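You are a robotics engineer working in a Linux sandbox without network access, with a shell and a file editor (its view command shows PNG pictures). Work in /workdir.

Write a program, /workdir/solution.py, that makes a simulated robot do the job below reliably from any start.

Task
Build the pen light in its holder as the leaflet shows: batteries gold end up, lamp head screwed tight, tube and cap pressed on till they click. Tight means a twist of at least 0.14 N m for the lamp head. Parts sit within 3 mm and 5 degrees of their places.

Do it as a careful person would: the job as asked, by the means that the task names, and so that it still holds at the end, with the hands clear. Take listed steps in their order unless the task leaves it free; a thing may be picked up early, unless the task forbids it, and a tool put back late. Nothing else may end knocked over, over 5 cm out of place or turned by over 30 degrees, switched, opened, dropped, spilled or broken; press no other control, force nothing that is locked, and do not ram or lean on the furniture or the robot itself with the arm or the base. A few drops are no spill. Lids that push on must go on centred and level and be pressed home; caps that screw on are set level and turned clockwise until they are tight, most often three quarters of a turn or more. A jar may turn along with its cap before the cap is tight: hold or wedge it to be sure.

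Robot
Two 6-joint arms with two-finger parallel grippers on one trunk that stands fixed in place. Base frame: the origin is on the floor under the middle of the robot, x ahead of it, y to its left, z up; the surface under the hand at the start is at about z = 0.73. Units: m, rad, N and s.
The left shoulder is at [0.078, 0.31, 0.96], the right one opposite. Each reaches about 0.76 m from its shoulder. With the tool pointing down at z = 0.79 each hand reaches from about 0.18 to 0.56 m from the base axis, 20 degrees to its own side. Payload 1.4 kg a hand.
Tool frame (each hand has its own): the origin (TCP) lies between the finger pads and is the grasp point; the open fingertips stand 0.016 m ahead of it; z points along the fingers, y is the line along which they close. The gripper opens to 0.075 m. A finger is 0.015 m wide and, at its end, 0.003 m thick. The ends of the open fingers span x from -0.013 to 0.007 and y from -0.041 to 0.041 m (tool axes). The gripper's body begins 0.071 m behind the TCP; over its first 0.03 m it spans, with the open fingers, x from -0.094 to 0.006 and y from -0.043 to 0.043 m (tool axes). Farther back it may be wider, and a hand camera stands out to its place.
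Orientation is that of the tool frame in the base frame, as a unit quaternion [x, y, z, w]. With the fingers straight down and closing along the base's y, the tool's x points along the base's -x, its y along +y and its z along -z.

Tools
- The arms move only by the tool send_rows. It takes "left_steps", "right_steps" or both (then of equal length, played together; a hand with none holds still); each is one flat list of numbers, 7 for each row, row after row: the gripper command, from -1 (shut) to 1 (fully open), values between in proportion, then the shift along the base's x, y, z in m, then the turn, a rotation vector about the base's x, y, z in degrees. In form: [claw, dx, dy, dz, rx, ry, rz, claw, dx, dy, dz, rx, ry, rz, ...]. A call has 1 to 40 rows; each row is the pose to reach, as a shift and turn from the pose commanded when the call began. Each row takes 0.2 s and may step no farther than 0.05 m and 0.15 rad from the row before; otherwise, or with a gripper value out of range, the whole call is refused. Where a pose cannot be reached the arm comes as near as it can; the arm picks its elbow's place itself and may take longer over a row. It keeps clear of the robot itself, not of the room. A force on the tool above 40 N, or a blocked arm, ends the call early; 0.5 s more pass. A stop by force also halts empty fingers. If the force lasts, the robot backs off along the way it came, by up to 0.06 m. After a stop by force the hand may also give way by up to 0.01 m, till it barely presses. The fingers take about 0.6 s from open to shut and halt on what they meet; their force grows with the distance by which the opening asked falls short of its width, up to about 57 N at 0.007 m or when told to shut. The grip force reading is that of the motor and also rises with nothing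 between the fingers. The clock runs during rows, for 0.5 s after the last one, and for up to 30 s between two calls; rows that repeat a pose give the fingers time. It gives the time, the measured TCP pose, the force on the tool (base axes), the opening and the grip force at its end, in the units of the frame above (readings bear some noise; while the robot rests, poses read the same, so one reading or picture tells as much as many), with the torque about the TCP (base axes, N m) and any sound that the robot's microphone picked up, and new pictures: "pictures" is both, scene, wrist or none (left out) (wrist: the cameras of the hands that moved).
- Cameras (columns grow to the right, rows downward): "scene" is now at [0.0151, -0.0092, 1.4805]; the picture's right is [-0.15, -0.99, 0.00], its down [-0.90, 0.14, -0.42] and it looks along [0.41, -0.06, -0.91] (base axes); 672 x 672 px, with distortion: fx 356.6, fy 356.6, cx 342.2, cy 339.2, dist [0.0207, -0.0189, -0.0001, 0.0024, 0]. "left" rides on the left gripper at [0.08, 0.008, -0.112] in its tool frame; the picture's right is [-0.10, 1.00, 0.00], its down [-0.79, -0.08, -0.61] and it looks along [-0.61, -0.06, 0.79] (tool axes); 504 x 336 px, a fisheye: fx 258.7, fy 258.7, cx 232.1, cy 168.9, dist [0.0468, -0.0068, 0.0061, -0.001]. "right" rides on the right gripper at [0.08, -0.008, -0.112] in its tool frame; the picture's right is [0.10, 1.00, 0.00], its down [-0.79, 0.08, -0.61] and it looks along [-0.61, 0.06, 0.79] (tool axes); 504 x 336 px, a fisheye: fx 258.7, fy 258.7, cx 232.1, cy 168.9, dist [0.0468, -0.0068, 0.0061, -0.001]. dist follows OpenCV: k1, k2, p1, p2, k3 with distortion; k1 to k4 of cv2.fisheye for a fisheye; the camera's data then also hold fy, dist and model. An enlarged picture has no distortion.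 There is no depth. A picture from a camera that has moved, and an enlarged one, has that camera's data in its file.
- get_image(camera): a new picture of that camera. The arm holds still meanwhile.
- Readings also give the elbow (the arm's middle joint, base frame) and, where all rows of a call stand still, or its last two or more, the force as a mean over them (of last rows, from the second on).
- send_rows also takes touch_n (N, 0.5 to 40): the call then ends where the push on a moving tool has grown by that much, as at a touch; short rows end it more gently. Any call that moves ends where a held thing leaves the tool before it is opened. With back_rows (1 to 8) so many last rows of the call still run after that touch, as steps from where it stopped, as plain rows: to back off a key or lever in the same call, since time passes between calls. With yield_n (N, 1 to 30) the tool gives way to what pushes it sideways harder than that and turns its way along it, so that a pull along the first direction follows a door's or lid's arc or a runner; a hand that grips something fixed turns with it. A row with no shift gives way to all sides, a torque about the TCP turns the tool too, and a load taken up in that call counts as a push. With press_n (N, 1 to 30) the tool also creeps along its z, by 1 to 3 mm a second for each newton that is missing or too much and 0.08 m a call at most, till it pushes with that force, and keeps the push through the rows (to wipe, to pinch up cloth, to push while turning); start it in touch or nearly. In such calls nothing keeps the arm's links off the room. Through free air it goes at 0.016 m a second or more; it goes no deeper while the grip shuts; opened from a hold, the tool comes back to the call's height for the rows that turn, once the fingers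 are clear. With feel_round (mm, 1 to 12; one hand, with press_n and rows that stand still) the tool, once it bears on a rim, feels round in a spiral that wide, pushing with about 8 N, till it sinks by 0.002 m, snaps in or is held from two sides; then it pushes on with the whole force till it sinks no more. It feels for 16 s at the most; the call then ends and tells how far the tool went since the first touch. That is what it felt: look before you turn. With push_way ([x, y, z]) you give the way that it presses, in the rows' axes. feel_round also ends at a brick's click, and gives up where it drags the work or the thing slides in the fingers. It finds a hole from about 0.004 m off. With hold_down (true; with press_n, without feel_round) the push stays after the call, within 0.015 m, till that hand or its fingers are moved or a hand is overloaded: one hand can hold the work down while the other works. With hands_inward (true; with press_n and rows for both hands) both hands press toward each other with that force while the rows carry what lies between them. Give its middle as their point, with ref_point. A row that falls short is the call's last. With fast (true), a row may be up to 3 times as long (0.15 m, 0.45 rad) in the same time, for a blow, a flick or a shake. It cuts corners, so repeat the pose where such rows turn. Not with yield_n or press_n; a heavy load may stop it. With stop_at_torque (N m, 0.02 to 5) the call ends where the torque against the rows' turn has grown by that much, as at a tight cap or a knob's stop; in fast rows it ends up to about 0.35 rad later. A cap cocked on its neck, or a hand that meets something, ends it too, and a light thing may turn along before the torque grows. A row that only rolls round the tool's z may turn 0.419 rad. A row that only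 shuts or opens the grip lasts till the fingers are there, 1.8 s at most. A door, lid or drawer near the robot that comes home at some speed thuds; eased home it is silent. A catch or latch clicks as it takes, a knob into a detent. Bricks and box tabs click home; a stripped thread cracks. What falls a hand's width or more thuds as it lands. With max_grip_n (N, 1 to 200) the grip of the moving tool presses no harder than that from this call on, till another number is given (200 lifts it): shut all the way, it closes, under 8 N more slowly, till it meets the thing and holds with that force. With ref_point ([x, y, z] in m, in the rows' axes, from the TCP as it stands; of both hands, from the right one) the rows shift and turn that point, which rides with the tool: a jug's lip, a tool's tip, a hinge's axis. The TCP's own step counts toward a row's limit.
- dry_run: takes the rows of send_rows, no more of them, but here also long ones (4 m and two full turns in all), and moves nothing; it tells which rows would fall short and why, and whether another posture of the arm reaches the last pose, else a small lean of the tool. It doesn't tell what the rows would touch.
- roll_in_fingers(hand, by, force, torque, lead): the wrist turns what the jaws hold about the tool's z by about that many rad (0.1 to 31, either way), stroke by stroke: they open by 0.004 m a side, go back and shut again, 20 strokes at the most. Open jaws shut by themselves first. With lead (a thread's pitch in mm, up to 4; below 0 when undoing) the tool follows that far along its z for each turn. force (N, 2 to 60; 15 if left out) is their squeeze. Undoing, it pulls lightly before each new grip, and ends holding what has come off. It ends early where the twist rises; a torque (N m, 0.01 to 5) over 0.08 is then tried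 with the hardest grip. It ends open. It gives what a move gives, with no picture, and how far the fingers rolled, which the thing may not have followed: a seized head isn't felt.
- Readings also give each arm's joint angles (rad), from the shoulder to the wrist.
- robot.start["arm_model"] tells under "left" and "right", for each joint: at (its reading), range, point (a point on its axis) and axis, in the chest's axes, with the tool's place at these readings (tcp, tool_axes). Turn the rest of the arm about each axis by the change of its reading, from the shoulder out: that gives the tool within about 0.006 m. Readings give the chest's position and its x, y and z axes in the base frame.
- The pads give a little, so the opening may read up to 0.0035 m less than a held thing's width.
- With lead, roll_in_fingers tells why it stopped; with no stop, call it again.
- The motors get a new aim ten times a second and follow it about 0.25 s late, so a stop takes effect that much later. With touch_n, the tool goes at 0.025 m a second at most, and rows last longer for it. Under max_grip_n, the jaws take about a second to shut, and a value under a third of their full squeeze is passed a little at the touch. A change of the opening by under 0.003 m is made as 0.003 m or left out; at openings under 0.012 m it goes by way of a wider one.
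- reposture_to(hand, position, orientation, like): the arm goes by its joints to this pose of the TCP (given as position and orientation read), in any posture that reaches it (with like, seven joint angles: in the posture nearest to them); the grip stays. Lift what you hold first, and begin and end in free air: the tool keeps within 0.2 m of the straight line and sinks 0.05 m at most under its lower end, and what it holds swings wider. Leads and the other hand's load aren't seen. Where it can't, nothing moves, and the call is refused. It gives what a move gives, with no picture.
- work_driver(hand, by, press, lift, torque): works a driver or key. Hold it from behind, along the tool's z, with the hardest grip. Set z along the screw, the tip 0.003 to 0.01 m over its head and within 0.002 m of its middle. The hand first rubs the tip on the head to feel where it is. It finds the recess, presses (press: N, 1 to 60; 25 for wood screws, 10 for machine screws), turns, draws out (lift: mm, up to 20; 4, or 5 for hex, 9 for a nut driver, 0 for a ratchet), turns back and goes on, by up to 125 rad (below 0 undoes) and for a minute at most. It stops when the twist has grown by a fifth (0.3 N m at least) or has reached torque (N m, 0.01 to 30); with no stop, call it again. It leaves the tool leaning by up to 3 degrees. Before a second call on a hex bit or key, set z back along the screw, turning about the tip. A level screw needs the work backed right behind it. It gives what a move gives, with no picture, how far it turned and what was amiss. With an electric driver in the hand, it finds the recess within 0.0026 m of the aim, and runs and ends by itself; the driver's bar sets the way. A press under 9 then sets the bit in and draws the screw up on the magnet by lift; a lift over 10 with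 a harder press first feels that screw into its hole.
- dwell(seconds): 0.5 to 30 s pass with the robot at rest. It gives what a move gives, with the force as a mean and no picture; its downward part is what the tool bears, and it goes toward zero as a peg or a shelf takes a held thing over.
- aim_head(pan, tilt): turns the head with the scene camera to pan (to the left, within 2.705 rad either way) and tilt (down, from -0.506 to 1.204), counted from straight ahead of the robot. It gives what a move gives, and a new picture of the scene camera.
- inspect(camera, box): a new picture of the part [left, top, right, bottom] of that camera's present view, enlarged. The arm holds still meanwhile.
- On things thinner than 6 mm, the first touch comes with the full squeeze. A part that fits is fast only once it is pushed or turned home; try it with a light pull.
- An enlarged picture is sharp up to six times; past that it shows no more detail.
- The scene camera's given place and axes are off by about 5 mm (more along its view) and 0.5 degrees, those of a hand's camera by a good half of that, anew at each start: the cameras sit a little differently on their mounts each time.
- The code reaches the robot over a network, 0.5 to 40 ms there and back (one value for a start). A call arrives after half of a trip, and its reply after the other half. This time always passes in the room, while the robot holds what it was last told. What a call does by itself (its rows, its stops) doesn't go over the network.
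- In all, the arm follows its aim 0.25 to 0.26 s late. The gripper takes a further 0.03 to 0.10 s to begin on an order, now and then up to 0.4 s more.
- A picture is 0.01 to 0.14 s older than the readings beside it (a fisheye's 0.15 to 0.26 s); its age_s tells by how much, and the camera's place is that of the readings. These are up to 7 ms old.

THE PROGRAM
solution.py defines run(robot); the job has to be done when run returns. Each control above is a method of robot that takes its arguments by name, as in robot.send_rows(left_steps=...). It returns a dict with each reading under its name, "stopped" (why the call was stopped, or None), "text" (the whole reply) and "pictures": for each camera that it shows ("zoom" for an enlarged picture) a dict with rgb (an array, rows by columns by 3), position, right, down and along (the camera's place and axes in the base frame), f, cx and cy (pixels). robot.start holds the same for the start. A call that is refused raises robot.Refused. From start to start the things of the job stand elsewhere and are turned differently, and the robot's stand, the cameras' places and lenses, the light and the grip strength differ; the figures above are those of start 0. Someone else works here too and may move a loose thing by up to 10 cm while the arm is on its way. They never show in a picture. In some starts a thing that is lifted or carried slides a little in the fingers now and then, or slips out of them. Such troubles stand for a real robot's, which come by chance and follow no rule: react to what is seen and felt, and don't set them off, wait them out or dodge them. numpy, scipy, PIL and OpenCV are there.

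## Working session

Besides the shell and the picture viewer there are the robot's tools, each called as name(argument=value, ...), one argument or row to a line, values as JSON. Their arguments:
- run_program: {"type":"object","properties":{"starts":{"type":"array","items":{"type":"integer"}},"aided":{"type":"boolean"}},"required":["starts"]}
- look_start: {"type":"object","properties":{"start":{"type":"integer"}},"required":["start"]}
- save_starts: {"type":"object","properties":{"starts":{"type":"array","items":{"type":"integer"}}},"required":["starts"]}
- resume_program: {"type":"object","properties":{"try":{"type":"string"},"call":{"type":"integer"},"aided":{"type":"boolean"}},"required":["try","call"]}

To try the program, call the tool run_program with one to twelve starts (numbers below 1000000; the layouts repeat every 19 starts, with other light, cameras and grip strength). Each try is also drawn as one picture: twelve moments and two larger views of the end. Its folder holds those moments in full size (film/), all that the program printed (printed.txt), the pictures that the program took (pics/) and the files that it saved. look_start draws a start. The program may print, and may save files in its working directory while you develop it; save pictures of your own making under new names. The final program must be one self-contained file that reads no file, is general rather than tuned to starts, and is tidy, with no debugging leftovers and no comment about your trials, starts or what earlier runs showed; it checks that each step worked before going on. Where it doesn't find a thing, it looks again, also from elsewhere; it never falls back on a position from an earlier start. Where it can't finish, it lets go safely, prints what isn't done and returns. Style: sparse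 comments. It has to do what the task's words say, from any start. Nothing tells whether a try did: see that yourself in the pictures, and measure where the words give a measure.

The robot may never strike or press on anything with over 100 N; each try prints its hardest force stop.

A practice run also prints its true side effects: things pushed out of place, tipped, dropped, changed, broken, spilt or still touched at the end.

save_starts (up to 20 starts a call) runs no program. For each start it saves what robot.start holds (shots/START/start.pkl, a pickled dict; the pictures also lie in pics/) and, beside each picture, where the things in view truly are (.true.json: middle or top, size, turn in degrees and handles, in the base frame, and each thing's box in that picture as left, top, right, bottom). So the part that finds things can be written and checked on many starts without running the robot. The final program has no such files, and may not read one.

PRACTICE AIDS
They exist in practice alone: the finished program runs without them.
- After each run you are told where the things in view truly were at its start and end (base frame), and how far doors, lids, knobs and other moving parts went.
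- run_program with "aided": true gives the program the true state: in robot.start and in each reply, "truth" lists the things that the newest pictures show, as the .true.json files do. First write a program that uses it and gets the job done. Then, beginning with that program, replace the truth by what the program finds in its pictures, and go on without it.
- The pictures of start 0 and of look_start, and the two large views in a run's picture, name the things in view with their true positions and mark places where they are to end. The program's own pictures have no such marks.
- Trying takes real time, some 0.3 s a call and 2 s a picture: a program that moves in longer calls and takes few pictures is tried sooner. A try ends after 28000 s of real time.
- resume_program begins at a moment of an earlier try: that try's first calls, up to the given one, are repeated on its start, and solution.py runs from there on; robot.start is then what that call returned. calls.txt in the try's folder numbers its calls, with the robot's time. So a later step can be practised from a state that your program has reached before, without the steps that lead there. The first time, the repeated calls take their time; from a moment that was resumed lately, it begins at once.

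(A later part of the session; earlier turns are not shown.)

```bash
cd /workdir && cat src/d_vision.py src/e_arm.py
```

```text
# ---------------------------------------------------------------- fitting shapes to pictures

def spread(shift_mm, turn_deg):
    """The covariance of a pose from its standard deviations."""
    return np.diag(np.r_[np.ones(3) * shift_mm / 1000, np.radians(np.ones(3) * turn_deg)] ** 2 + 1e-12)


class View:
    """An enlarged, undistorted picture and the camera frame that it was taken from."""

    def __init__(self, picture, camera, gain):
        self.camera, self.f = camera, picture["f"]
        self.centre = np.array([picture["cx"], picture["cy"]])
        self.rgb = cv2.GaussianBlur((picture["rgb"] * gain).astype(np.float32), (0, 0), 0.9)
        self.size = len(self.rgb)
        self.responses = {}
        self.slopes = None

    def project(self, points):
        local = apply(inv(self.camera.world), points)
        return self.centre + self.f * local[..., :2] / np.maximum(local[..., 2:], 1e-3)

    def on_level(self, pixels, z):
        T = self.camera.world
        flat = (np.asarray(pixels, float) - self.centre) / self.f
        ray = flat @ T[:3, :2].T + T[:3, 2]
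        return T[:3, 3] + ray * (z - T[2, 3]) / ray[..., 2:]

    def draw(self, bodies):
        """Marks 1 where the bodies should show their tint, and 2 on the rest of them."""
        pieces = [(apply(body.world, piece), tinted) for body in bodies
                  for piece, tinted in zip(body.shape.pieces, body.shape.tinted)]
        marks, eye = np.zeros((self.size, self.size), np.uint8), self.camera.world[:3, 3]
        for points, tinted in sorted(pieces, key=lambda piece: -norm(piece[0].mean(0) - eye)):
            pixels = np.round(16 * np.clip(self.project(points), -1e3, 2e3)).astype(np.int32)
            cv2.fillConvexPoly(marks, cv2.convexHull(pixels), 1 if tinted else 2, shift=4)
        return marks

    def sample(self, image, pixels):
        return cv2.remap(image, pixels.astype(np.float32), None, cv2.INTER_LINEAR,
                         borderMode=cv2.BORDER_REPLICATE)

    def response(self, cue, sector):
        """At half size: how well each place shows an edge with this cue and inward direction."""
        if self.slopes is None:
            small = self.rgb[::2, ::2]
            level = cv2.blur(small.mean(2), (7, 7))[..., None] + 30
            self.slopes = [cv2.Sobel(small, -1, 1 - i, i) / 8 / level for i in (0, 1)]
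        if (cue, sector) not in self.responses:
            cos, sin = float(np.cos(sector * np.pi / 12)), float(np.sin(sector * np.pi / 12))
            gx, gy = self.slopes
            across, along = gx * cos + gy * sin, gy * cos - gx * sin
            strength = across @ CUES[cue] - 1.5 * np.abs(along @ CUES[cue])
            strength = np.maximum(strength + LENIENCY[cue] * (norm(across) - 1.5 * norm(along)) - 0.005, 0)
            strength = cv2.dilate(strength / (strength + 0.02), np.ones((2, 2)))
            self.responses[cue, sector] = cv2.blur(strength, (2, 2), anchor=(0, 0))
        return self.responses[cue, sector]


class Outline:
    """The edges of a body that one view should show."""

    def __init__(self, view, body, others, border=3):
        self.view, self.body = view, body
        eye, T = view.camera.world[:3, 3], body.world
        local, tangent, inward, cue = body.shape.outline(apply(inv(T), eye))
        points = apply(T, local)
        pixels = view.project(points)
        keep = ((pixels > border) & (pixels < view.size - 1 - border)).all(1)
        keep &= ~body.shape.hides(apply(inv(T), eye), local, -0.0005)
        self.facing = keep.sum()
        for other in others:
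            if other is not body and keep.any():
                back = inv(other.world)
                keep[keep] = ~other.shape.hides(apply(back, eye), apply(back, points[keep]), 0.0008)
        self.local, self.pixels, self.cue = local[keep], pixels[keep], cue[keep]
        ahead, inside = (view.project(apply(T, self.local + 1e-4 * way[keep])) - self.pixels
                         for way in (tangent, inward))
        self.normal = unit(ahead)[:, ::-1] * [1, -1]
        self.normal *= np.sign((self.normal * inside).sum(1))[:, None]

    def __len__(self):
        return len(self.cue)

    def offsets(self, reach):
        """For each point, how many pixels inward its edge is seen, and how clearly (0 to 1)."""
        steps = np.arange(-int(2 * reach) - 3, int(2 * reach) + 4)
        line = self.pixels[:, None] + steps[:, None] * self.normal[:, None]
        beside = (self.normal[:, ::-1] * [1.5, -1.5])[:, None]
        colour = sum(self.view.sample(self.view.rgb, line + k * beside) for k in (-1, 0, 1)) / 3
        slope = (colour[:, 2:] - colour[:, :-2]) / 2 / (colour.mean((1, 2), keepdims=True) + 30)
        edge = (slope * CUES[self.cue, None]).sum(2) + LENIENCY[self.cue, None] * norm(slope)
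        before, here, after = edge[:, :-2], edge[:, 1:-1], edge[:, 2:]
        place = steps[2:-2] + 0.5 * (after - before) / np.maximum(2 * here - before - after, 1e-6)
        clear = np.maximum(here - 0.006, 0) * ((here > before) & (here >= after))
        clear = clear / (clear + 0.015)
        best = np.arange(len(self)), (clear * np.exp(-0.5 * (place / reach) ** 2)).argmax(1)
        return np.clip(place[best], -50, 50), clear[best]

    def support(self, within=1.5):
        """The share of the outline that the picture confirms."""
        if len(self) < 8:
            return 0.0
        offset, clear = self.offsets(within)
        return float(((np.abs(offset) < within) & (clear > 0.15)).mean())

    def rows(self, directions, free):
        """How each point moves along its direction in the picture as the free bodies move."""
        camera = self.view.camera
        points = apply(self.body.world, self.local)
        local = apply(inv(camera.world), points)
        pull = np.c_[directions, -(directions * local[:, :2]).sum(1) / local[:, 2]] * self.view.f / local[:, 2:]
        pull = pull @ camera.world[:3, :3].T
        blocks = []
        for body in free:
            sign = (body in self.body.lineage()) - (body in camera.lineage())
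            axes = body.parent.world[:3, :3] if body.parent else np.eye(3)
            blocks += [sign * pull @ axes, sign * np.cross(points - body.world[:3, 3], pull) @ axes]
        return np.hstack(blocks)

    def flow(self, free):
        return np.stack([self.rows(np.tile(axis, (len(self), 1)), free) for axis in np.eye(2)], 1)


class Fit:
    """Moves the free bodies, within their covariances, till outlines lie on the edges in the views."""

    def __init__(self, free, covariance, occluders):
        self.free, self.occluders = free, occluders
        self.start = [body.T for body in free]
        self.prior = self.information = np.linalg.inv(covariance)
        self.pins = []

    def away(self):
        return np.concatenate([gap(T, body.T) for T, body in zip(self.start, self.free)])

    def undo(self):
        for T, body in zip(self.start, self.free):
            body.T = T

    def step(self, rows, errors, weights):
        rows, errors, weights = np.concatenate(rows), np.concatenate(errors), np.concatenate(weights)
        self.information = self.prior + rows.T @ (rows * weights[:, None])
        self.shift(np.linalg.solve(self.information, rows.T @ (weights * errors) - self.prior @ self.away()))

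    def shift(self, change):
        for body, part in zip(self.free, change.reshape(-1, 6)):
            body.nudge(part)

    def search(self, view, bodies):
        """Tries the warps and shifts of the outlines that the uncertainty allows, and pins them at the best."""
        lines = [line for line in (Outline(view, body, self.occluders) for body in bodies) if len(line)]
        if sum(map(len, lines)) < 12:
            return
        pixels, normal, cue = (np.concatenate([getattr(line, key) for line in lines])
                               for key in ("pixels", "normal", "cue"))
        flow = np.concatenate([line.flow(self.free) for line in lines])
        flow = flow @ np.linalg.cholesky(np.linalg.inv(self.information))
        drift = flow.mean(0)
        _, sizes, modes = np.linalg.svd(np.einsum("na,nak->nk", normal, flow - drift), full_matrices=False)
        sizes, modes = sizes[:4] / np.sqrt(len(cue)) + 1e-9, modes[:4]
        for pitch in 2.5 * 1.2 ** np.arange(20):
            ticks = [np.arange(-int(2.8 * size / pitch), int(2.8 * size / pitch) + 1) * pitch / size for size in sizes]
            if np.prod([len(t) for t in ticks]) < 700:
                break
        grid = np.stack(np.meshgrid(*ticks), -1).reshape(-1, len(ticks))
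        used = modes[[len(t) > 1 for t in ticks]]
        scatter = drift @ drift.T - drift @ used.T @ used @ drift.T + 9 * np.eye(2)
        half = np.minimum(1.8 * np.sqrt(np.diag(scatter)), 110).astype(int)
        shifts = 2.0 * np.stack(np.meshgrid(*(np.arange(-h, h + 1) for h in half)), -1)
        unlikely = 0.004 * ((shifts @ np.linalg.inv(scatter)) * shifts).sum(-1)
        pick = np.linspace(0, len(cue) - 1, min(len(cue), 150)).astype(int)
        sectors = np.round(np.arctan2(normal[pick, 1], normal[pick, 0]) * 12 / np.pi).astype(int) % 24
        maps = [view.response(c, s) for c, s in zip(cue[pick], sectors)]
        (high, wide), size, best = unlikely.shape, len(maps[0]), (-np.inf,)
        for amounts in grid[norm(grid) < 3.3]:
            warp = flow @ (amounts @ modes)
            corners = np.round((pixels + warp)[pick] / 2).astype(int) - half
            total = np.zeros(unlikely.shape, np.float32)
            for (x, y), response in zip(corners.tolist(), maps):
                x0, y0, x1, y1 = max(x, 0), max(y, 0), min(x + wide, size), min(y + high, size)
                if x1 > x0 and y1 > y0:
                    total[y0 - y:y1 - y, x0 - x:x1 - x] += response[y0:y1, x0:x1]
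            total = total / len(pick) - unlikely - 0.004 * amounts @ amounts
            if total.max() > best[0]:
                best = total.max(), pixels + warp + shifts.reshape(-1, 2)[total.argmax()]
        self.pins += zip(lines, np.split(best[1], np.cumsum([len(line) for line in lines])))
        for _ in range(3):
            rows = [line.flow(self.free).reshape(2 * len(line), -1) for line, _ in self.pins]
            errors = [(goal - line.view.project(apply(line.body.world, line.local))).ravel()
                      for line, goal in self.pins]
            self.step(rows, errors, [np.full(len(e), 0.003) for e in errors])

    def refine(self, view, bodies):
        for reach in (6, 5, 4, 3, 2.5, 2, 1.5, 1.5):
            rows, errors, weights = [], [], []
            for line in (Outline(view, body, self.occluders) for body in bodies):
                if len(line):
                    offset, clear = line.offsets(reach)
                    rows.append(line.rows(line.normal, self.free))
                    errors.append(offset)
                    weights.append(0.5 * clear / (1 + (offset / reach) ** 2) ** 2 / reach)
            if rows:
                self.step(rows, errors, weights)


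class Belief:
    """The joint covariance of all that is estimated, six numbers for each member."""

    def __init__(self):
        self.members, self.cov = [], np.zeros((0, 0))

    def index(self, *members):
        return np.concatenate([6 * self.members.index(member) + np.arange(6) for member in members])

    def block(self, *members):
        at = self.index(*members)
        return self.cov[np.ix_(at, at)]

    def loosen(self, member, cov):
        at = self.index(member)
        self.cov[np.ix_(at, at)] += cov

    def reset(self, member, cov):
        if member not in self.members:
            self.members.append(member)
            self.cov = np.pad(self.cov, (0, 6))
        self.carry(member, [member], np.zeros((6, 6)), cov)

    def drop(self, member):
        others = [other for other in self.members if other is not member]
        self.cov, self.members = self.block(*others), others

    def carry(self, member, sources, weights, noise):
        """The member's error becomes a weighted sum of the sources' errors, plus noise."""
        to, of = self.index(member), self.index(*sources)
        self.cov[to] = weights @ self.cov[of]
        self.cov[:, to] = self.cov[:, of] @ weights.T
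        self.loosen(member, noise)

    def fit(self, view, bodies, occluders):
        involved = [link for body in [view.camera] + bodies for link in body.lineage()]
        free = [member for member in self.members if member in involved]
        return Fit(free, self.block(*free), occluders)

    def absorb(self, fit):
        gain = self.cov[:, self.index(*fit.free)] @ fit.prior
        for member, step in zip(self.members, (gain @ fit.away()).reshape(-1, 6)):
            if member not in fit.free:
                member.nudge(step)
        self.cov = self.cov - gain @ (self.block(*fit.free) - np.linalg.inv(fit.information)) @ gain.T
        self.cov = (self.cov + self.cov.T) / 2


# ---------------------------------------------------------------- cameras and arms

TABLE_COLOUR = np.array([161.0, 148.0, 110.0])
STIFFNESS = np.array([80.0, 80, 80, 10, 10, 10])  # N m per rad
FRICTION = np.array([0.008, 0.022, 0.022, 0.021, 0.016, 0.016])  # rad that a joint trails its command
BACKLASH = np.array([0.003, 0.001, 0.001, 0.002, 0.002, 0.002])
SLACK = spread(1.5, 0.25)  # of the hand's true pose, beyond what the arm's calibration explains
OPEN = 0.075


class Setback(Exception):
    """A step went wrong and may be tried again."""


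class Resistance(Setback):
    """A turn ended at its torque limit."""


class Camera(Body):
    def __init__(self, robot, name, picture, hand=None):
        u, _, v = np.linalg.svd(np.stack([picture[axis] for axis in ("right", "down", "along")], 1))
        super().__init__(None, pose(picture["position"], u @ v))
        self.attach(hand)
        self.robot, self.name, self.lens = robot, name, picture
        rgb = np.asarray(picture["rgb"])
        self.size = np.array(rgb.shape[1::-1])
        spots = self.pixels(np.mgrid[0.22:0.75:30j, -0.6:0.6:60j, TABLE:1].reshape(3, -1).T).astype(int)
        spots = spots[((spots >= 0) & (spots < self.size)).all(1)]
        colours = rgb[spots[:, 1], spots[:, 0]] + 1.0
        gain = TABLE_COLOUR / np.median(colours[colours.sum(1) > 0.7 * np.median(colours.sum(1))], 0)
        self.gain = gain / gain.mean()

    def pixels(self, points):
        """Roughly where points lie in the whole picture."""
        local = apply(inv(self.world), points)
        angle = np.minimum(np.arctan2(norm(local[..., :2]), local[..., 2]), 1.5)[..., None]
        radius = angle if self.lens.get("model") == "fisheye" else np.tan(angle)
        return [self.lens["cx"], self.lens["cy"]] + self.lens["f"] * radius * unit(local[..., :2])

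    def view(self, point, radius):
        half = self.lens["f"] * radius / norm(point - self.world[:3, 3])
        half = np.clip(half, self.size[0] / 12, self.size.min() / 2 - 1)
        middle = np.clip(self.pixels(point), half + 0.5, self.size - half - 0.5)
        reply = self.robot.inspect(camera=self.name, box=np.r_[middle - half, middle + half].tolist())
        return View(reply["pictures"]["zoom"], self, self.gain)


class Arm:
    """q holds the joints as read and aim as commanded; hand is where the tool is believed to truly be."""

    def __init__(self, robot, side, belief):
        self.robot, self.side, self.belief = robot, side, belief
        self.q = self.aim = self.joints_in(robot.start)
        self.offset, self.sag, self.friction = np.zeros(6), np.zeros(6), FRICTION
        self.rocking = np.full(6, 1.8)
        self.opening, self.width, self.held, self.snapped = OPEN, OPEN, None, False
        self.hand = Body(palm_shape(), tool_pose(side, self.q))
        self.fingers = [Body(finger_shape(sign), pose(), self.hand) for sign in (1, -1)]
        self.camera = Camera(robot, side, robot.start["pictures"][side], self.hand)
        self.foot = Body(None, pose())
        belief.reset(self, np.diag(np.radians([0.7, 0.6, 0.8, 4, 1.5, 2.5]) ** 2))
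        belief.reset(self.foot, spread([15, 12, 7], 0))
        belief.reset(self.camera, spread(2.5, 0.25))
        belief.reset(self.hand, SLACK)
        belief.carry(self.hand, [self.foot, self], np.c_[np.eye(6), jacobian(side, self.q)], SLACK)
        self.read(robot.start)

    def nudge(self, step):
        self.offset = self.offset + step

    def joints_in(self, reply):
        angles, mirror = reply[self.side + "_joint angles"], 1 if self.side == "right" else -1
        return np.array([mirror * angles[0], angles[1], angles[3], angles[4],
                         mirror * (np.pi / 2 - angles[5]), mirror * angles[6]])

    def pose_at(self, q):
        return self.foot.T @ tool_pose(self.side, q + self.offset)

    def readings_for(self, poses):
        return joints_for(self.side, inv(self.foot.T) @ poses) - self.offset

    def joints(self, T):
        """The readings at which the hand truly has the pose T, going by where it truly is now."""
        q = self.readings_for(moved(T, gap(self.hand.T, self.pose_at(self.q))))
        if not ((q > Q_LOW + 0.02) & (q < Q_HIGH - 0.02)).all():
            raise Setback("a pose is out of reach")
        return q

    def rates(self, point):
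        """How a point that rides with the hand moves with each joint."""
        _, points, axes = chain(self.side, self.q + self.offset)
        return np.cross(axes, point - points).T

    def read(self, reply, driven=False):
        old, new = self.q, self.joints_in(reply)
        new = np.where(driven | (np.abs(new - old) > 0.0035), new, old)  # an idle joint only rattles
        keep = np.exp(-np.abs(new - old).sum())
        self.hand.T = moved(self.pose_at(new), keep * gap(self.pose_at(old), self.hand.T))
        before, after = (jacobian(self.side, q + self.offset) for q in (old, new))
        weights = np.c_[keep * np.eye(6), (1 - keep) * np.eye(6), after - keep * before]
        noise = (1 - keep ** 2) * SLACK + after * (driven * BACKLASH) ** 2 @ after.T
        self.belief.carry(self.hand, [self.hand, self.foot, self], weights, noise)
        self.q, self.reply, self.width = new, reply, reply[self.side + "_width"]
        for finger, sign in zip(self.fingers, (1, -1)):
            finger.T = pose([0, sign * self.width / 2, 0])

    def play(self, path, **options):
        """Commands one row for each set of joint angles."""
        path = np.clip(path, Q_LOW + 0.005, Q_HIGH - 0.005)
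        for at in range(0, len(path), 40):
            start, rows = tool_pose(self.side, self.aim), []
            for q in path[at:at + 40]:
                step = gap(start, tool_pose(self.side, q))
                rows += [2 * self.opening / OPEN - 1, *step[:3], *np.degrees(step[3:])]
            try:
                reply = self.robot.send_rows(**{self.side + "_steps": [float(x) for x in rows]}, **options)
            except self.robot.Refused as refusal:
                raise Setback(f"a move was refused: {refusal}") from refusal
            self.read(reply, np.abs(path - self.q - self.sag).max(0) > 0.8 * self.friction)
            self.snapped |= "snap" in reply["text"] or "click" in reply["text"]
            stop = reply["stopped"] or "out of reach" * ("out of reach" in reply["text"])
            self.aim = self.q if stop else q
            if self.held and ("left the tool" in stop or self.width < 0.003):
                name, self.held = self.held.kind.name, None
                raise Setback(f"the {name} slipped out of the fingers")
            if stop:
                raise (Resistance if "torque" in stop else Setback)(f"the {self.side} arm: {stop}")

    def move(self, *stops, pace=1.0, rest=2, **options):
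        """Commands straight joint paths through the stops, eased at both ends of each."""
        path = [self.aim]
        for stop in stops:
            start = path[-1]
            speeds = np.array([jacobian(self.side, q) @ (stop - start) for q in np.linspace(start, stop, 4)])
            count = int(max(norm(speeds[:, :3]).max() / 0.03, norm(speeds[:, 3:]).max() / 0.09) / pace) + 1
            share = np.arange(1, count + 1)[:, None] / count
            path += list(start + (stop - start) * share ** 2 * (3 - 2 * share))
        self.play(path[1:] + path[-1:] * rest, **options)

    def follow(self, *goals, force=0, **options):
        """Takes the joints through the goals, commanding each ahead by what its friction takes."""
        path = np.array([self.q, *goals])
        ways = np.clip(np.diff(path, axis=0) / 0.001, -1, 1)
        leads = self.sag + self.friction * ways + [self.lean(q, PAD, force) for q in goals]
        self.move(self.q + leads[0], *(path[1:] + leads), **options)
        return ways[-1]

    def sweep(self, *goals):
        """Follows a path through free air, and learns the friction from where the joints stop."""
        way = self.follow(*goals).astype(int)
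        short = np.clip(goals[-1] - self.q, -0.01, 0.01)
        self.sag = self.sag + 0.15 * short * way ** 2
        self.friction = np.clip(self.friction + 0.15 * short * way, 0.6 * FRICTION, 1.6 * FRICTION)

    def glide(self, T, **options):
        """Moves the hand straight to a true pose."""
        step = gap(self.hand.T, T)
        count = int(norm(step[:3]) / 0.008) + 1
        self.follow(*(self.joints(moved(self.hand.T, step * (k + 1) / count)) for k in range(count)),
                    pace=0.5, **options)

    def over(self, goal, height):
        """The pose from which lowering the shoulder by that height leads to the goal."""
        twist = jacobian(self.side, self.joints(goal) + self.offset)[:, 1]
        return moved(goal, twist * height / twist[2])

    def trim(self, goal, tip, within):
        """Aims a point of the tool from just over its goal, so that lowering the shoulder takes it there.

        True if there was nothing to correct."""
        for count in range(4):
            here = apply(self.hand.T, tip)
            way, rates = apply(goal, tip) - here, self.rates(here)
            level = (np.eye(3) - np.outer(rates[:, 1] / rates[2, 1], UP))[:2]
            miss, effects = level @ way, level @ rates[:, 3:5]
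            askew = norm(gap(self.hand.T, self.over(goal, -way[2]))[3:5])
            note("  miss", miss, "above", -way[2], "lean", round(np.degrees(askew), 1) + .1)  #DBG
            if norm(miss) < within and askew < 0.04 and 0.001 < -way[2] < 0.016:
                return count == 0
            change = np.linalg.solve(effects, miss)
            if askew + norm(change) < 0.04 and 0.003 < rates[2, 3:5] @ change - way[2] < 0.015:
                needed = norm((effects * change).T) > 0.45 * within
                self.settle(self.q + [0, 0, 0, *change, 0], np.array([3, 4])[needed])
            else:
                if not 0.004 < (self.q - self.joints(goal))[1] * rates[2, 1] < 0.014:
                    self.glide(self.over(goal, 0.009))
                self.settle(self.joints(goal), [0, 2, 3, 4, 5])
        return False

    def turn(self, centre, degrees, step, **options):
        """Turns the hand about an upright axis."""
        angles = np.linspace(0, degrees, int(abs(degrees) / step) + 2)[1:]
        self.follow(*(self.joints(pose(centre) @ spin(angle) @ pose(-centre) @ self.hand.T) for angle in angles),
                    **options)

    def settle(self, goal, joints):
        """Rocks the commands of some joints ever less about their goal, so that friction leaves them there."""
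        chosen = np.isin(np.arange(6), joints)
        middle = np.where(chosen, goal, self.q) + self.sag
        swings = np.linspace(self.rocking, 0.8, 14) * chosen * self.friction * [1, 1, -1, 1, -1, 1]
        wanted = goal - self.q
        self.play([(self.aim + middle) / 2, middle, *(middle + swing * (-1) ** k for k, swing in enumerate(swings)),
                   middle, middle])
        stuck = chosen & (np.abs(goal - self.q - wanted) < 0.25 * np.abs(wanted))
        self.rocking = np.clip(self.rocking + 0.25 * stuck - 0.03 * chosen, 1.8, 2.6)
        self.sag = self.sag + 0.4 * chosen * np.clip(goal - self.q, -0.006, 0.006)

    def lower(self, depth, force=3):
        """Sinks by the shoulder joint alone, till the hand meets that force. Gives the depth not reached."""
        level = self.hand.T[2, 3] - depth
        rate = -self.rates(self.hand.T[:3, 3])[2, 1]
        aim = self.q + self.sag
        aim[1] += 0.9 * self.friction[1]
        limit = self.sag[1] + 1.2 * self.friction[1] + force * rate / STIFFNESS[1]
        for _ in range(8):
            if depth < 0.001 or aim[1] - self.q[1] > limit:
                break
            before, aim = aim, aim + [0, max(depth / rate, 0.003), 0, 0, 0, 0]
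            self.move(before, *np.linspace(before, aim, 4)[1:])
            depth = self.hand.T[2, 3] - level
        return depth

    def lean(self, q, point, force):
        """How far the commands must lie beyond the joints to bear straight down at a point of the tool."""
        T, points, axes = chain(self.side, q + self.offset)
        return -force * np.cross(axes, apply(T, point) - points)[:, 2] / STIFFNESS

    def relax(self):
        self.move(self.q + self.sag, pace=0.5)

    def set_jaws(self, opening, squeeze=200):
        self.opening = min(opening, OPEN)
        self.play([self.aim] * 3, max_grip_n=squeeze)
```

```bash
cd /workdir && cat src/f_scene.py src/g_plan.py
```

```text
# ---------------------------------------------------------------- finding things

BENCH = np.array([[0.24, -0.6], [0.9, 0.6]])
BENCH_MIDDLE = np.array([0.5, 0, TABLE])
CELL = 0.006
ON_TABLE = spread([4, 4, 0.1], [0.2, 0.2, 6])
IN_HAND = spread([2, 0.3, 2], [0.7, 2.5, 0.7])
IN_HOLDER = spread([0.7, 0.7, 0.1], [0.5, 0.5, 1])


def within_reach(point):
    near = min(norm((point - shoulder)[:2]) for shoulder in SHOULDER.values()) < 0.76
    return near and (point[:2] > BENCH[0] - 0.04).all() and (point[:2] < BENCH[1]).all()


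def grown(mask, pixels):
    return cv2.dilate(np.uint8(mask > 0), np.ones((2 * pixels + 1, 2 * pixels + 1))) > 0


class Survey:
    """A picture of the bench, split by how its colours differ from the table's."""

    def __init__(self, view, table=None):
        spots = view.project(np.mgrid[0.25:0.7:20j, -0.4:0.4:30j, TABLE:1].reshape(3, 1, -1).T)
        self.view, self.table = view, np.median(view.sample(view.rgb, spots), 0) if table is None else table
        logs = np.log((view.rgb + 6) / (self.table + 6))
        red, blue, light = logs[..., 0] - logs[..., 1], logs[..., 2] - logs[..., 1], logs.mean(2)
        masks = {"pink": (red > 0.25) & (blue > 0.12),
                 "dark": ((light < -0.9) | (light < -0.5) & (blue > 0.03)) & (np.abs(red) < 0.25),
                 "glass": (blue > 0.15) & (blue < 0.5) & (red < -0.04) & (red > -0.25) & (light > -0.6),
                 "green": (red < -0.1) & (blue < 0),
                 "gold": blue - red < -0.3,
                 "wood": (red + 0.1 * light > 0.05) & (blue < -0.05),
                 "other": (blue > 0.14) | (red < -0.12) | (light < -1)}
        self.masks = {name: ~grown(~grown(mask, 1), 1) for name, mask in masks.items()}
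        patches = ndimage.label(self.masks["wood"] | grown(self.masks["green"], 2))[0]
        self.masks["block"] = np.isin(patches, patches[self.masks["green"]])

    def stamp(self, body, family):
        """Weights that favour the colour on a body and its absence round it, and their corner."""
        marks = self.view.draw([body] + family)
        around = grown(marks, 3)
        left, top, wide, high = cv2.boundingRect(np.uint8(around))
        inside, around = (mask[top:top + high, left:left + wide] for mask in (marks == 1, around))
        rim = around & ~inside
        return inside / max(inside.sum(), 1) - rim / max(rim.sum(), 1), left, top

    def patches(self, colour, known):
        return np.where(grown(self.view.draw(known), 1), 0.4, self.masks[colour]).astype(np.float32)

    def likeness(self, body, family, patches):
        stamp, left, top = self.stamp(body, family)
        return (stamp * patches[top:top + stamp.shape[0], left:left + stamp.shape[1]]).sum()

    def share(self, colour, points):
        """How many of the points show the colour, from 0 to 1."""
        return self.view.sample(np.uint8(self.masks[colour]), self.view.project(points[None])).mean()

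    def candidates(self, body, family, patches):
        """Poses on the table whose silhouettes match the patches, best first."""
        view, found = self.view, []
        _, _, stats, middles = cv2.connectedComponentsWithStats(np.uint8(patches == 1))
        for (x, y, wide, high, area), middle in zip(stats[1:], middles[1:]):
            if area < 10 or not within_reach(view.on_level([middle[0], y + high], TABLE)):
                continue
            for T in body.kind.resting_poses(10):
                body.T = pose(TABLE * UP) @ T
                level = body.middle[2]
                body.nudge(view.on_level(middle, level) - body.middle)
                stamp, left, top = self.stamp(body, family)
                if not 0 < 0.15 * (stamp > 0).sum() < area:
                    break
                anchor = np.clip(np.round(middle).astype(int) - [left, top], 0, np.array(stamp.shape[::-1]) - 1)
                margin = max(stamp.shape)
                x0, y0 = max(x - margin, 0), max(y - margin, 0)
                match = cv2.filter2D(patches[y0:y + high + margin, x0:x + wide + margin], -1, stamp,
                                     anchor=anchor.tolist())
                _, score, _, best = cv2.minMaxLoc(match[y - y0:y - y0 + high, x - x0:x - x0 + wide])
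                body.nudge(view.on_level(np.add(best, [x, y]), level) - body.middle)
                if score > 0.3 and within_reach(body.middle):
                    found.append((score, body.T))
        return [T for _, T in sorted(found, key=lambda pair: -pair[0])]

    def obstacles(self, known, hands):
        """For cells over the bench, the distance to whatever else may be standing on it."""
        view = self.view
        unknown = ~(grown(view.draw(known), 3) | grown(view.draw(hands), 25))
        low, tall = (ndimage.binary_opening(mask & unknown, iterations=2)
                     for mask in (self.masks["wood"] | self.masks["other"], self.masks["other"]))
        low = ndimage.binary_closing(low, iterations=6)
        cells = np.moveaxis(np.mgrid[BENCH[0, 0]:BENCH[1, 0]:CELL, BENCH[0, 1]:BENCH[1, 1]:CELL, 0:1], 0, -1)[:, :, 0]
        layers = []
        for height in np.arange(0, 0.3, CELL):
            mask = low if height < 0.065 else tall
            layers.append(view.sample(mask.astype(np.uint8), view.project(cells + (TABLE + height) * UP)) > 0)
        filled = np.logical_and.accumulate(np.stack(layers, -1), -1)
        return ndimage.distance_transform_edt(~filled) * CELL - CELL / 2


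class Scene:
    """What is known of the bench, kept up to date by pictures."""

    def __init__(self, robot):
        self.belief = Belief()
        self.arms = [Arm(robot, side, self.belief) for side in SIDES]
        self.camera = Camera(robot, "scene", robot.aim_head(pan=0, tilt=0.95)["pictures"]["scene"])
        self.belief.reset(self.camera, spread(3.5, 0.35))
        self.things = []
        self.distances = None

    @property
    def hands(self):
        return [body for arm in self.arms for body in [arm.hand] + arm.fingers]

    def add(self, body, cov):
        self.things.append(body)
        self.belief.reset(body, cov)
        return body

    def forget(self, body):
        for thing in self.family(body):
            self.things.remove(thing)
            self.belief.drop(thing)

    def family(self, body):
        return [thing for thing in self.things if body in thing.lineage()]

    def loose(self, kind):
        """A thing of that kind that isn't built in, or None."""
        return next((thing for thing in self.things if thing.kind is kind and thing.loose), None)

    def tally(self, view, bodies):
        """How many points of the bodies' outlines the view confirms, and of how many."""
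        lines = [Outline(view, body, self.things + self.hands) for body in bodies]
        return sum(line.support() * len(line) for line in lines), max(sum(map(len, lines)), 20)

    def match(self, view, *groups):
        bodies = sum(groups, [])
        fit = self.belief.fit(view, bodies, self.things + self.hands)
        for group in groups:
            fit.search(view, group)
        fit.refine(view, bodies)
        return fit

    def confirm(self, view, *groups, need=0.55):
        """Learns from the view if it shows each group of bodies about where it is expected."""
        belief, bodies = self.belief, sum(groups, [])
        links = [link for body in bodies + [view.camera] for link in body.lineage()]
        shaky = [(arm.hand, spread(0.3, 0.07)) for arm in self.arms if arm.hand in links]
        shaky += [(arm.held, IN_HAND / 50) for arm in self.arms if arm.held in links]
        settled, best = belief.cov, None
        for doubt in (1, 200):
            belief.cov = settled.copy()
            for body, cov in shaky:
                belief.loosen(body, doubt * cov)
            fit = self.match(view, *groups)
            support = min(np.divide(*self.tally(view, group)) for group in groups)
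            if support >= need:
                best, need = (fit, fit.away(), belief.cov), support + 0.06
            fit.undo()
            if support > 0.85 or not shaky:
                break
        belief.cov = settled
        if best:
            fit, change, belief.cov = best
            fit.shift(change)
            belief.absorb(fit)
        return best is not None

    def close_up(self, camera, bodies, margin=0.025):
        points = np.concatenate([apply(body.world, body.shape.corners) for body in bodies])
        middle = (points.min(0) + points.max(0)) / 2
        return camera.view(middle, norm(points - middle).max() + margin)

    def see(self, camera, *groups, need=0.55):
        return self.confirm(self.close_up(camera, sum(groups, [])), *groups, need=need)

    def find(self, survey, kind):
        """Looks closer at the likeliest places of a thing, and adds it where it fits best."""
        known = self.things + self.hands
        body = self.add(Part(kind, pose()), ON_TABLE)
        family = [self.add(Part(GRIP, NECK, body), IN_HOLDER)] if kind is HOLDER else []
        candidates = survey.candidates(body, family, survey.patches(kind.colour, known))
        for _ in range(4):
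            if not candidates:
                break
            middles = np.array([Body(body.shape, T).middle for T in candidates])
            near = norm(middles - middles[0]) < 0.04
            close = Survey(survey.view.camera.view(middles[0], 0.16), survey.table)
            patches, tried = close.patches(kind.colour, known), []
            for k in np.flatnonzero(near)[:12]:
                body.T = candidates[k]
                fit = self.match(close.view, [body] + family)
                seen, count = self.tally(close.view, [body] + family)
                tried.append((k, 2 * seen - count, count, close.likeness(body, family, patches), body.T[2, 2]))
                fit.undo()
            ks, edges, counts, likeness, upright = np.transpose(tried)
            best = np.argmax(edges / counts.max() + 2 * likeness + 0.15 * upright)
            body.T = candidates[int(ks[best])]
            if likeness[best] > 0.4 and self.confirm(close.view, [body] + family):
                for slot in SLOTS * (kind is BLOCK):
                    if close.share("green", apply(body.T @ slot, ring(0.002, 0.014))) > 0.3:
                        self.add(Part(BATTERY, slot, body), spread([0.4, 0.4, 0.1], 1.5))
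                note("found", kind.name, body.middle, round(np.degrees(np.arccos(np.clip(body.T[2, 2], -1, 1)))), len(self.family(body)))  #DBG
                return
            candidates = [T for T, done in zip(candidates, near) if not done]
        self.forget(body)

    def search(self, survey):
        """Looks for whatever isn't accounted for."""
        for kind in (LINER, HOLDER, BLOCK, HEAD, TUBE, CAP, BATTERY):
            if sum(thing.kind is kind for thing in self.things) < (len(CHAMBERS) if kind is BATTERY else 1):
                self.find(survey, kind)

    def take_stock(self):
        """Looks over the bench, and finds anew what is no longer where it was."""
        survey = Survey(self.camera.view(BENCH_MIDDLE, 0.56))
        for thing in [thing for thing in self.things if not thing.parent and thing.kind is not HOLDER]:
            family = self.family(thing)
            others = [other for other in self.things + self.hands if other not in family]
            if survey.likeness(thing, family[1:], survey.patches(thing.kind.colour, others)) < 0.3:
                self.forget(thing)
        self.search(survey)
        self.distances = survey.obstacles(self.things, self.hands)

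    def seated(self, kind, base, T):
        """Adds the part of that kind if it is seen on the base, near the pose T."""
        stack = base.lineage()
        self.belief.loosen(stack[-2], IN_HOLDER)
        if kind is BATTERY:
            view = self.close_up(self.camera, stack)
            part = self.add(Part(kind, T, base), spread(0.5, 1))
            self.confirm(view, stack)
            note("gold", [round(Survey(view, TABLE_COLOUR).share("gold", apply(base.world @ raised(c, -.04), ring(0.0035, kind.height))), 2) for c in CHAMBERS])  #DBG
            there = Survey(view, TABLE_COLOUR).share("gold", apply(part.world, ring(0.0035, kind.height))) > 0.6
        else:
            part = self.add(Part(kind, T, base), spread([1, 1, 4], [2, 2, 0]))
            cameras = [arm.camera for arm in self.arms] + [self.camera]
            there = sum(self.see(camera, stack, [part], need=0.5) for camera in cameras) >= 2
        note("seated", there, part.T[:3, 3], part.T[:2, 2] / 1000 * 57.3)  #DBG
        if not there:
            self.forget(part)
        return part if there else None


# ---------------------------------------------------------------- planning grasps and ways

SPIN_STEP = 6
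SPINS = np.array([spin(angle) for angle in range(0, 360, SPIN_STEP)])
PALM_POINTS, FINGER_POINTS = palm_shape().cloud(0.022), finger_shape(1).cloud(0.02)
FLIP = pose(R=exp_rot([np.pi, 0, 0]))
HOVER = 0.035

# start and goal are the part's poses, grasp is the tool's pose in the part's frame.
Plan = namedtuple("Plan", "cost arm grasp start goal", defaults=(np.inf, None, None, None, None))


def hand_points(opening):
    finger = FINGER_POINTS + [0, opening / 2, 0]
    return np.r_[PALM_POINTS, finger, finger * [1, -1, 1]]


def wide_enough(kind):
    return 2 * kind.radius + 0.02


def ways_round(kind, T):
    """Poses that differ from T only by the part's symmetry."""
    ends = [pose(), pose(kind.height * UP) @ FLIP] if kind.two_ended else [pose()]
    return np.concatenate([T @ end @ SPINS for end in ends])


@lru_cache
def grasps(kind):
    """Tool poses in the part's frame, each with its cost."""
    options = [(pose(height * UP - R @ pad, R), cost)
               for height, pad, cost in kind.holds for R in tool_axes(0, np.arange(-180, 180, 4))]
    return [(grasp, cost) for grasp, cost in options if kind.shape.distance(apply(grasp, PALM_POINTS)).min() > 0.01]


class Planner:
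    def __init__(self, scene):
        self.scene = scene

    def room(self, points, ignored):
        """How far the points lie from whatever is on the table, or from just under its top."""
        scene = self.scene
        cells = np.moveaxis((points - np.r_[BENCH[0], TABLE]) / CELL, -1, 0)
        free = ndimage.map_coordinates(scene.distances, cells, order=1, mode="nearest")
        free = np.minimum(free, points[..., 2] - TABLE + 0.003)
        for body in scene.things + scene.hands:
            if not any(link in ignored for link in body.lineage()):
                near = norm(points - body.middle) < body.radius + 0.04
                free[near] = np.minimum(free[near], body.shape.distance(apply(inv(body.world), points[near])))
        return free

    def strain(self, arm, poses, hover=HOVER):
        """A cost that grows as the joints near their limits, at the poses or hovering over them."""
        q = arm.readings_for(np.array([poses, raised(poses, hover)]))
        margin = np.nan_to_num(np.minimum(q - Q_LOW, Q_HIGH - q)).min(0) - [0, 0, 0.15, 0, 0.1, 0]
        cost = 25 * (np.maximum(0.4 - margin, 0) ** 2).sum(-1) + 0.3 * q[0, ..., 4] ** 2
        return np.where(margin.min(-1) > 0.08, cost, np.inf)

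    def costs(self, arm, poses, part, hover=HOVER):
        """The strain of each tool pose, and a cost for coming close to anything but the part."""
        cost = self.strain(arm, poses, hover)
        fine = np.isfinite(cost)
        if fine.any():
            local = hand_points(wide_enough(part.kind))
            points = local @ poses[fine, :3, :3].transpose(0, 2, 1) + poses[fine, None, :3, 3]
            spare = (self.room(points, [arm.hand, part]) / (0.001 + 0.07 * norm(local - PAD_END))).min(1)
            cost[fine] += np.where(spare > 0.5, 3 * np.maximum(2 - spare, 0) ** 2, np.inf)
        return cost

    def carry(self, part, start, goals, hover=HOVER, sweep=0, care=1.0):
        """The best way to bring a part to one of the goals, and to turn it clockwise there by sweep degrees.

        care tells how much a firm hold counts, and a view of the part's lower end."""
        starts, options = ways_round(part.kind, start), []
        for arm in self.scene.arms:
            holds, costs = map(np.array, zip(*grasps(part.kind)))
            ends = np.array([inv(grasp @ arm.camera.T)[:3, 3] for grasp in holds])
            costs = care * (costs + 15 * np.clip(-np.arctan2(ends[:, 1], ends[:, 2]) - 0.5, 0, 0.4))
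            least = (costs + self.strain(arm, starts @ holds[:, None]).min(1)
                     + self.strain(arm, goals @ holds[:, None], hover).min(1))
            options += zip(least, costs, [arm] * len(holds), holds)
        best = Plan()
        for least, cost, arm, grasp in sorted(options, key=lambda option: option[0]):
            if least >= best.cost:
                break
            taking, leaving = self.costs(arm, starts @ grasp, part), self.costs(arm, goals @ grasp, part, hover)
            leaving = np.max([np.roll(leaving, k) for k in range(sweep // SPIN_STEP + 1)], 0)
            cost += taking.min() + leaving.min()
            if cost < best.cost:
                best = Plan(cost, arm, grasp, starts[taking.argmin()], goals[leaving.argmin()])
        return best

    def berths(self, part):
        """Poses in which the part can be left on a free spot of the table, each with a cost."""
        grid = np.mgrid[0.32:0.58:0.04, -0.4:0.41:0.04, TABLE:1].reshape(3, -1).T
        rings = np.array([ring(radius, 0.012, count=24) for radius in np.arange(0, 0.11, 0.015)])
        free = self.room(grid[:, None, None] + rings, [part] + self.scene.hands).min(2) > 0.014
        sizes, spots = 0.015 * np.logical_and.accumulate(free, 1).sum(1), []
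        for k in np.argsort(0.05 * norm(np.abs(grid) - [0.42, 0.2, TABLE]) - sizes):
            if sizes[k] > part.radius + 0.01 and all(norm(grid[k] - spot) > 0.11 for spot in spots):
                spots.append(grid[k])
        return [(pose(spot) @ T, 0.25 * T[2, 2] ** 2 * part.kind.height / part.kind.radius)
                for spot in spots[:6] for T in part.kind.resting_poses(30)]

    def detour(self, part, goals, hover):
        """The best way to lay the part where it can be taken better. The cost includes the way on from there."""
        onward = [(cost + min(self.carry(part, T, goals[::2], hover).cost, 40), T) for T, cost in self.berths(part)]
        best = Plan()
        for cost, T in sorted(onward, key=lambda option: option[0]):
            if cost < best.cost:
                plan = self.carry(part, part.world, ways_round(part.kind, T), care=0.3)
                if cost + plan.cost < best.cost:
                    best = plan._replace(cost=cost + plan.cost)
        return best

    def berth_for_held(self, arm):
        part, best = arm.held, (np.inf, None)
        for T, cost in self.berths(part):
            goals = ways_round(part.kind, T)
            costs = cost + self.costs(arm, raised(goals, 0.004) @ inv(part.T), part)
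            if costs.min() < best[0]:
                best = costs.min(), goals[costs.argmin()]
        if best[1] is None:
            raise Setback(f"there is no room to put the {part.kind.name} down")
        return best[1]

    def route(self, arm, goal):
        """Joint stops that lead to the goal, with the arm lifted at the shoulder as far as is needed."""
        local = hand_points(arm.width)
        if arm.held:
            local = np.r_[local, apply(arm.held.T, arm.held.shape.cloud(0.015))]

        def clearance(q):
            return self.room(apply(arm.pose_at(q), local), [arm.hand]).min()

        ends = [(arm.pose_at(q)[:3, 3], clearance(q)) for q in (arm.q, goal)]

        def shortfall(a, b, count):
            poses = np.array([arm.pose_at(q) for q in np.linspace(a, b, count)])
            points = local @ poses[:, :3, :3].transpose(0, 2, 1) + poses[:, None, :3, 3]
            wanted = np.min([clear - 0.004 + 0.15 * norm(poses[:, :3, 3] - end) for end, clear in ends], 0)
            return max((np.minimum(wanted, 0.035) - self.room(points, [arm.hand]).min(1)).max(), 0)

        lifts = np.outer([0, 0.08, 0.18, 0.3, 0.45, 0.65], [0, -1, 0, 0, 0, 0])
        outs, ins = ([(q + lift, shortfall(q, q + lift, 8), -lift[1]) for lift in lifts] for q in (arm.q, goal))
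        routes = [(max(bad_out, bad_in, shortfall(a, b, 24)) + 0.003 * (up + down), a, b)
                  for a, bad_out, up in outs for b, bad_in, down in ins]
        return [*min(routes, key=lambda route: route[0])[1:], goal]
```

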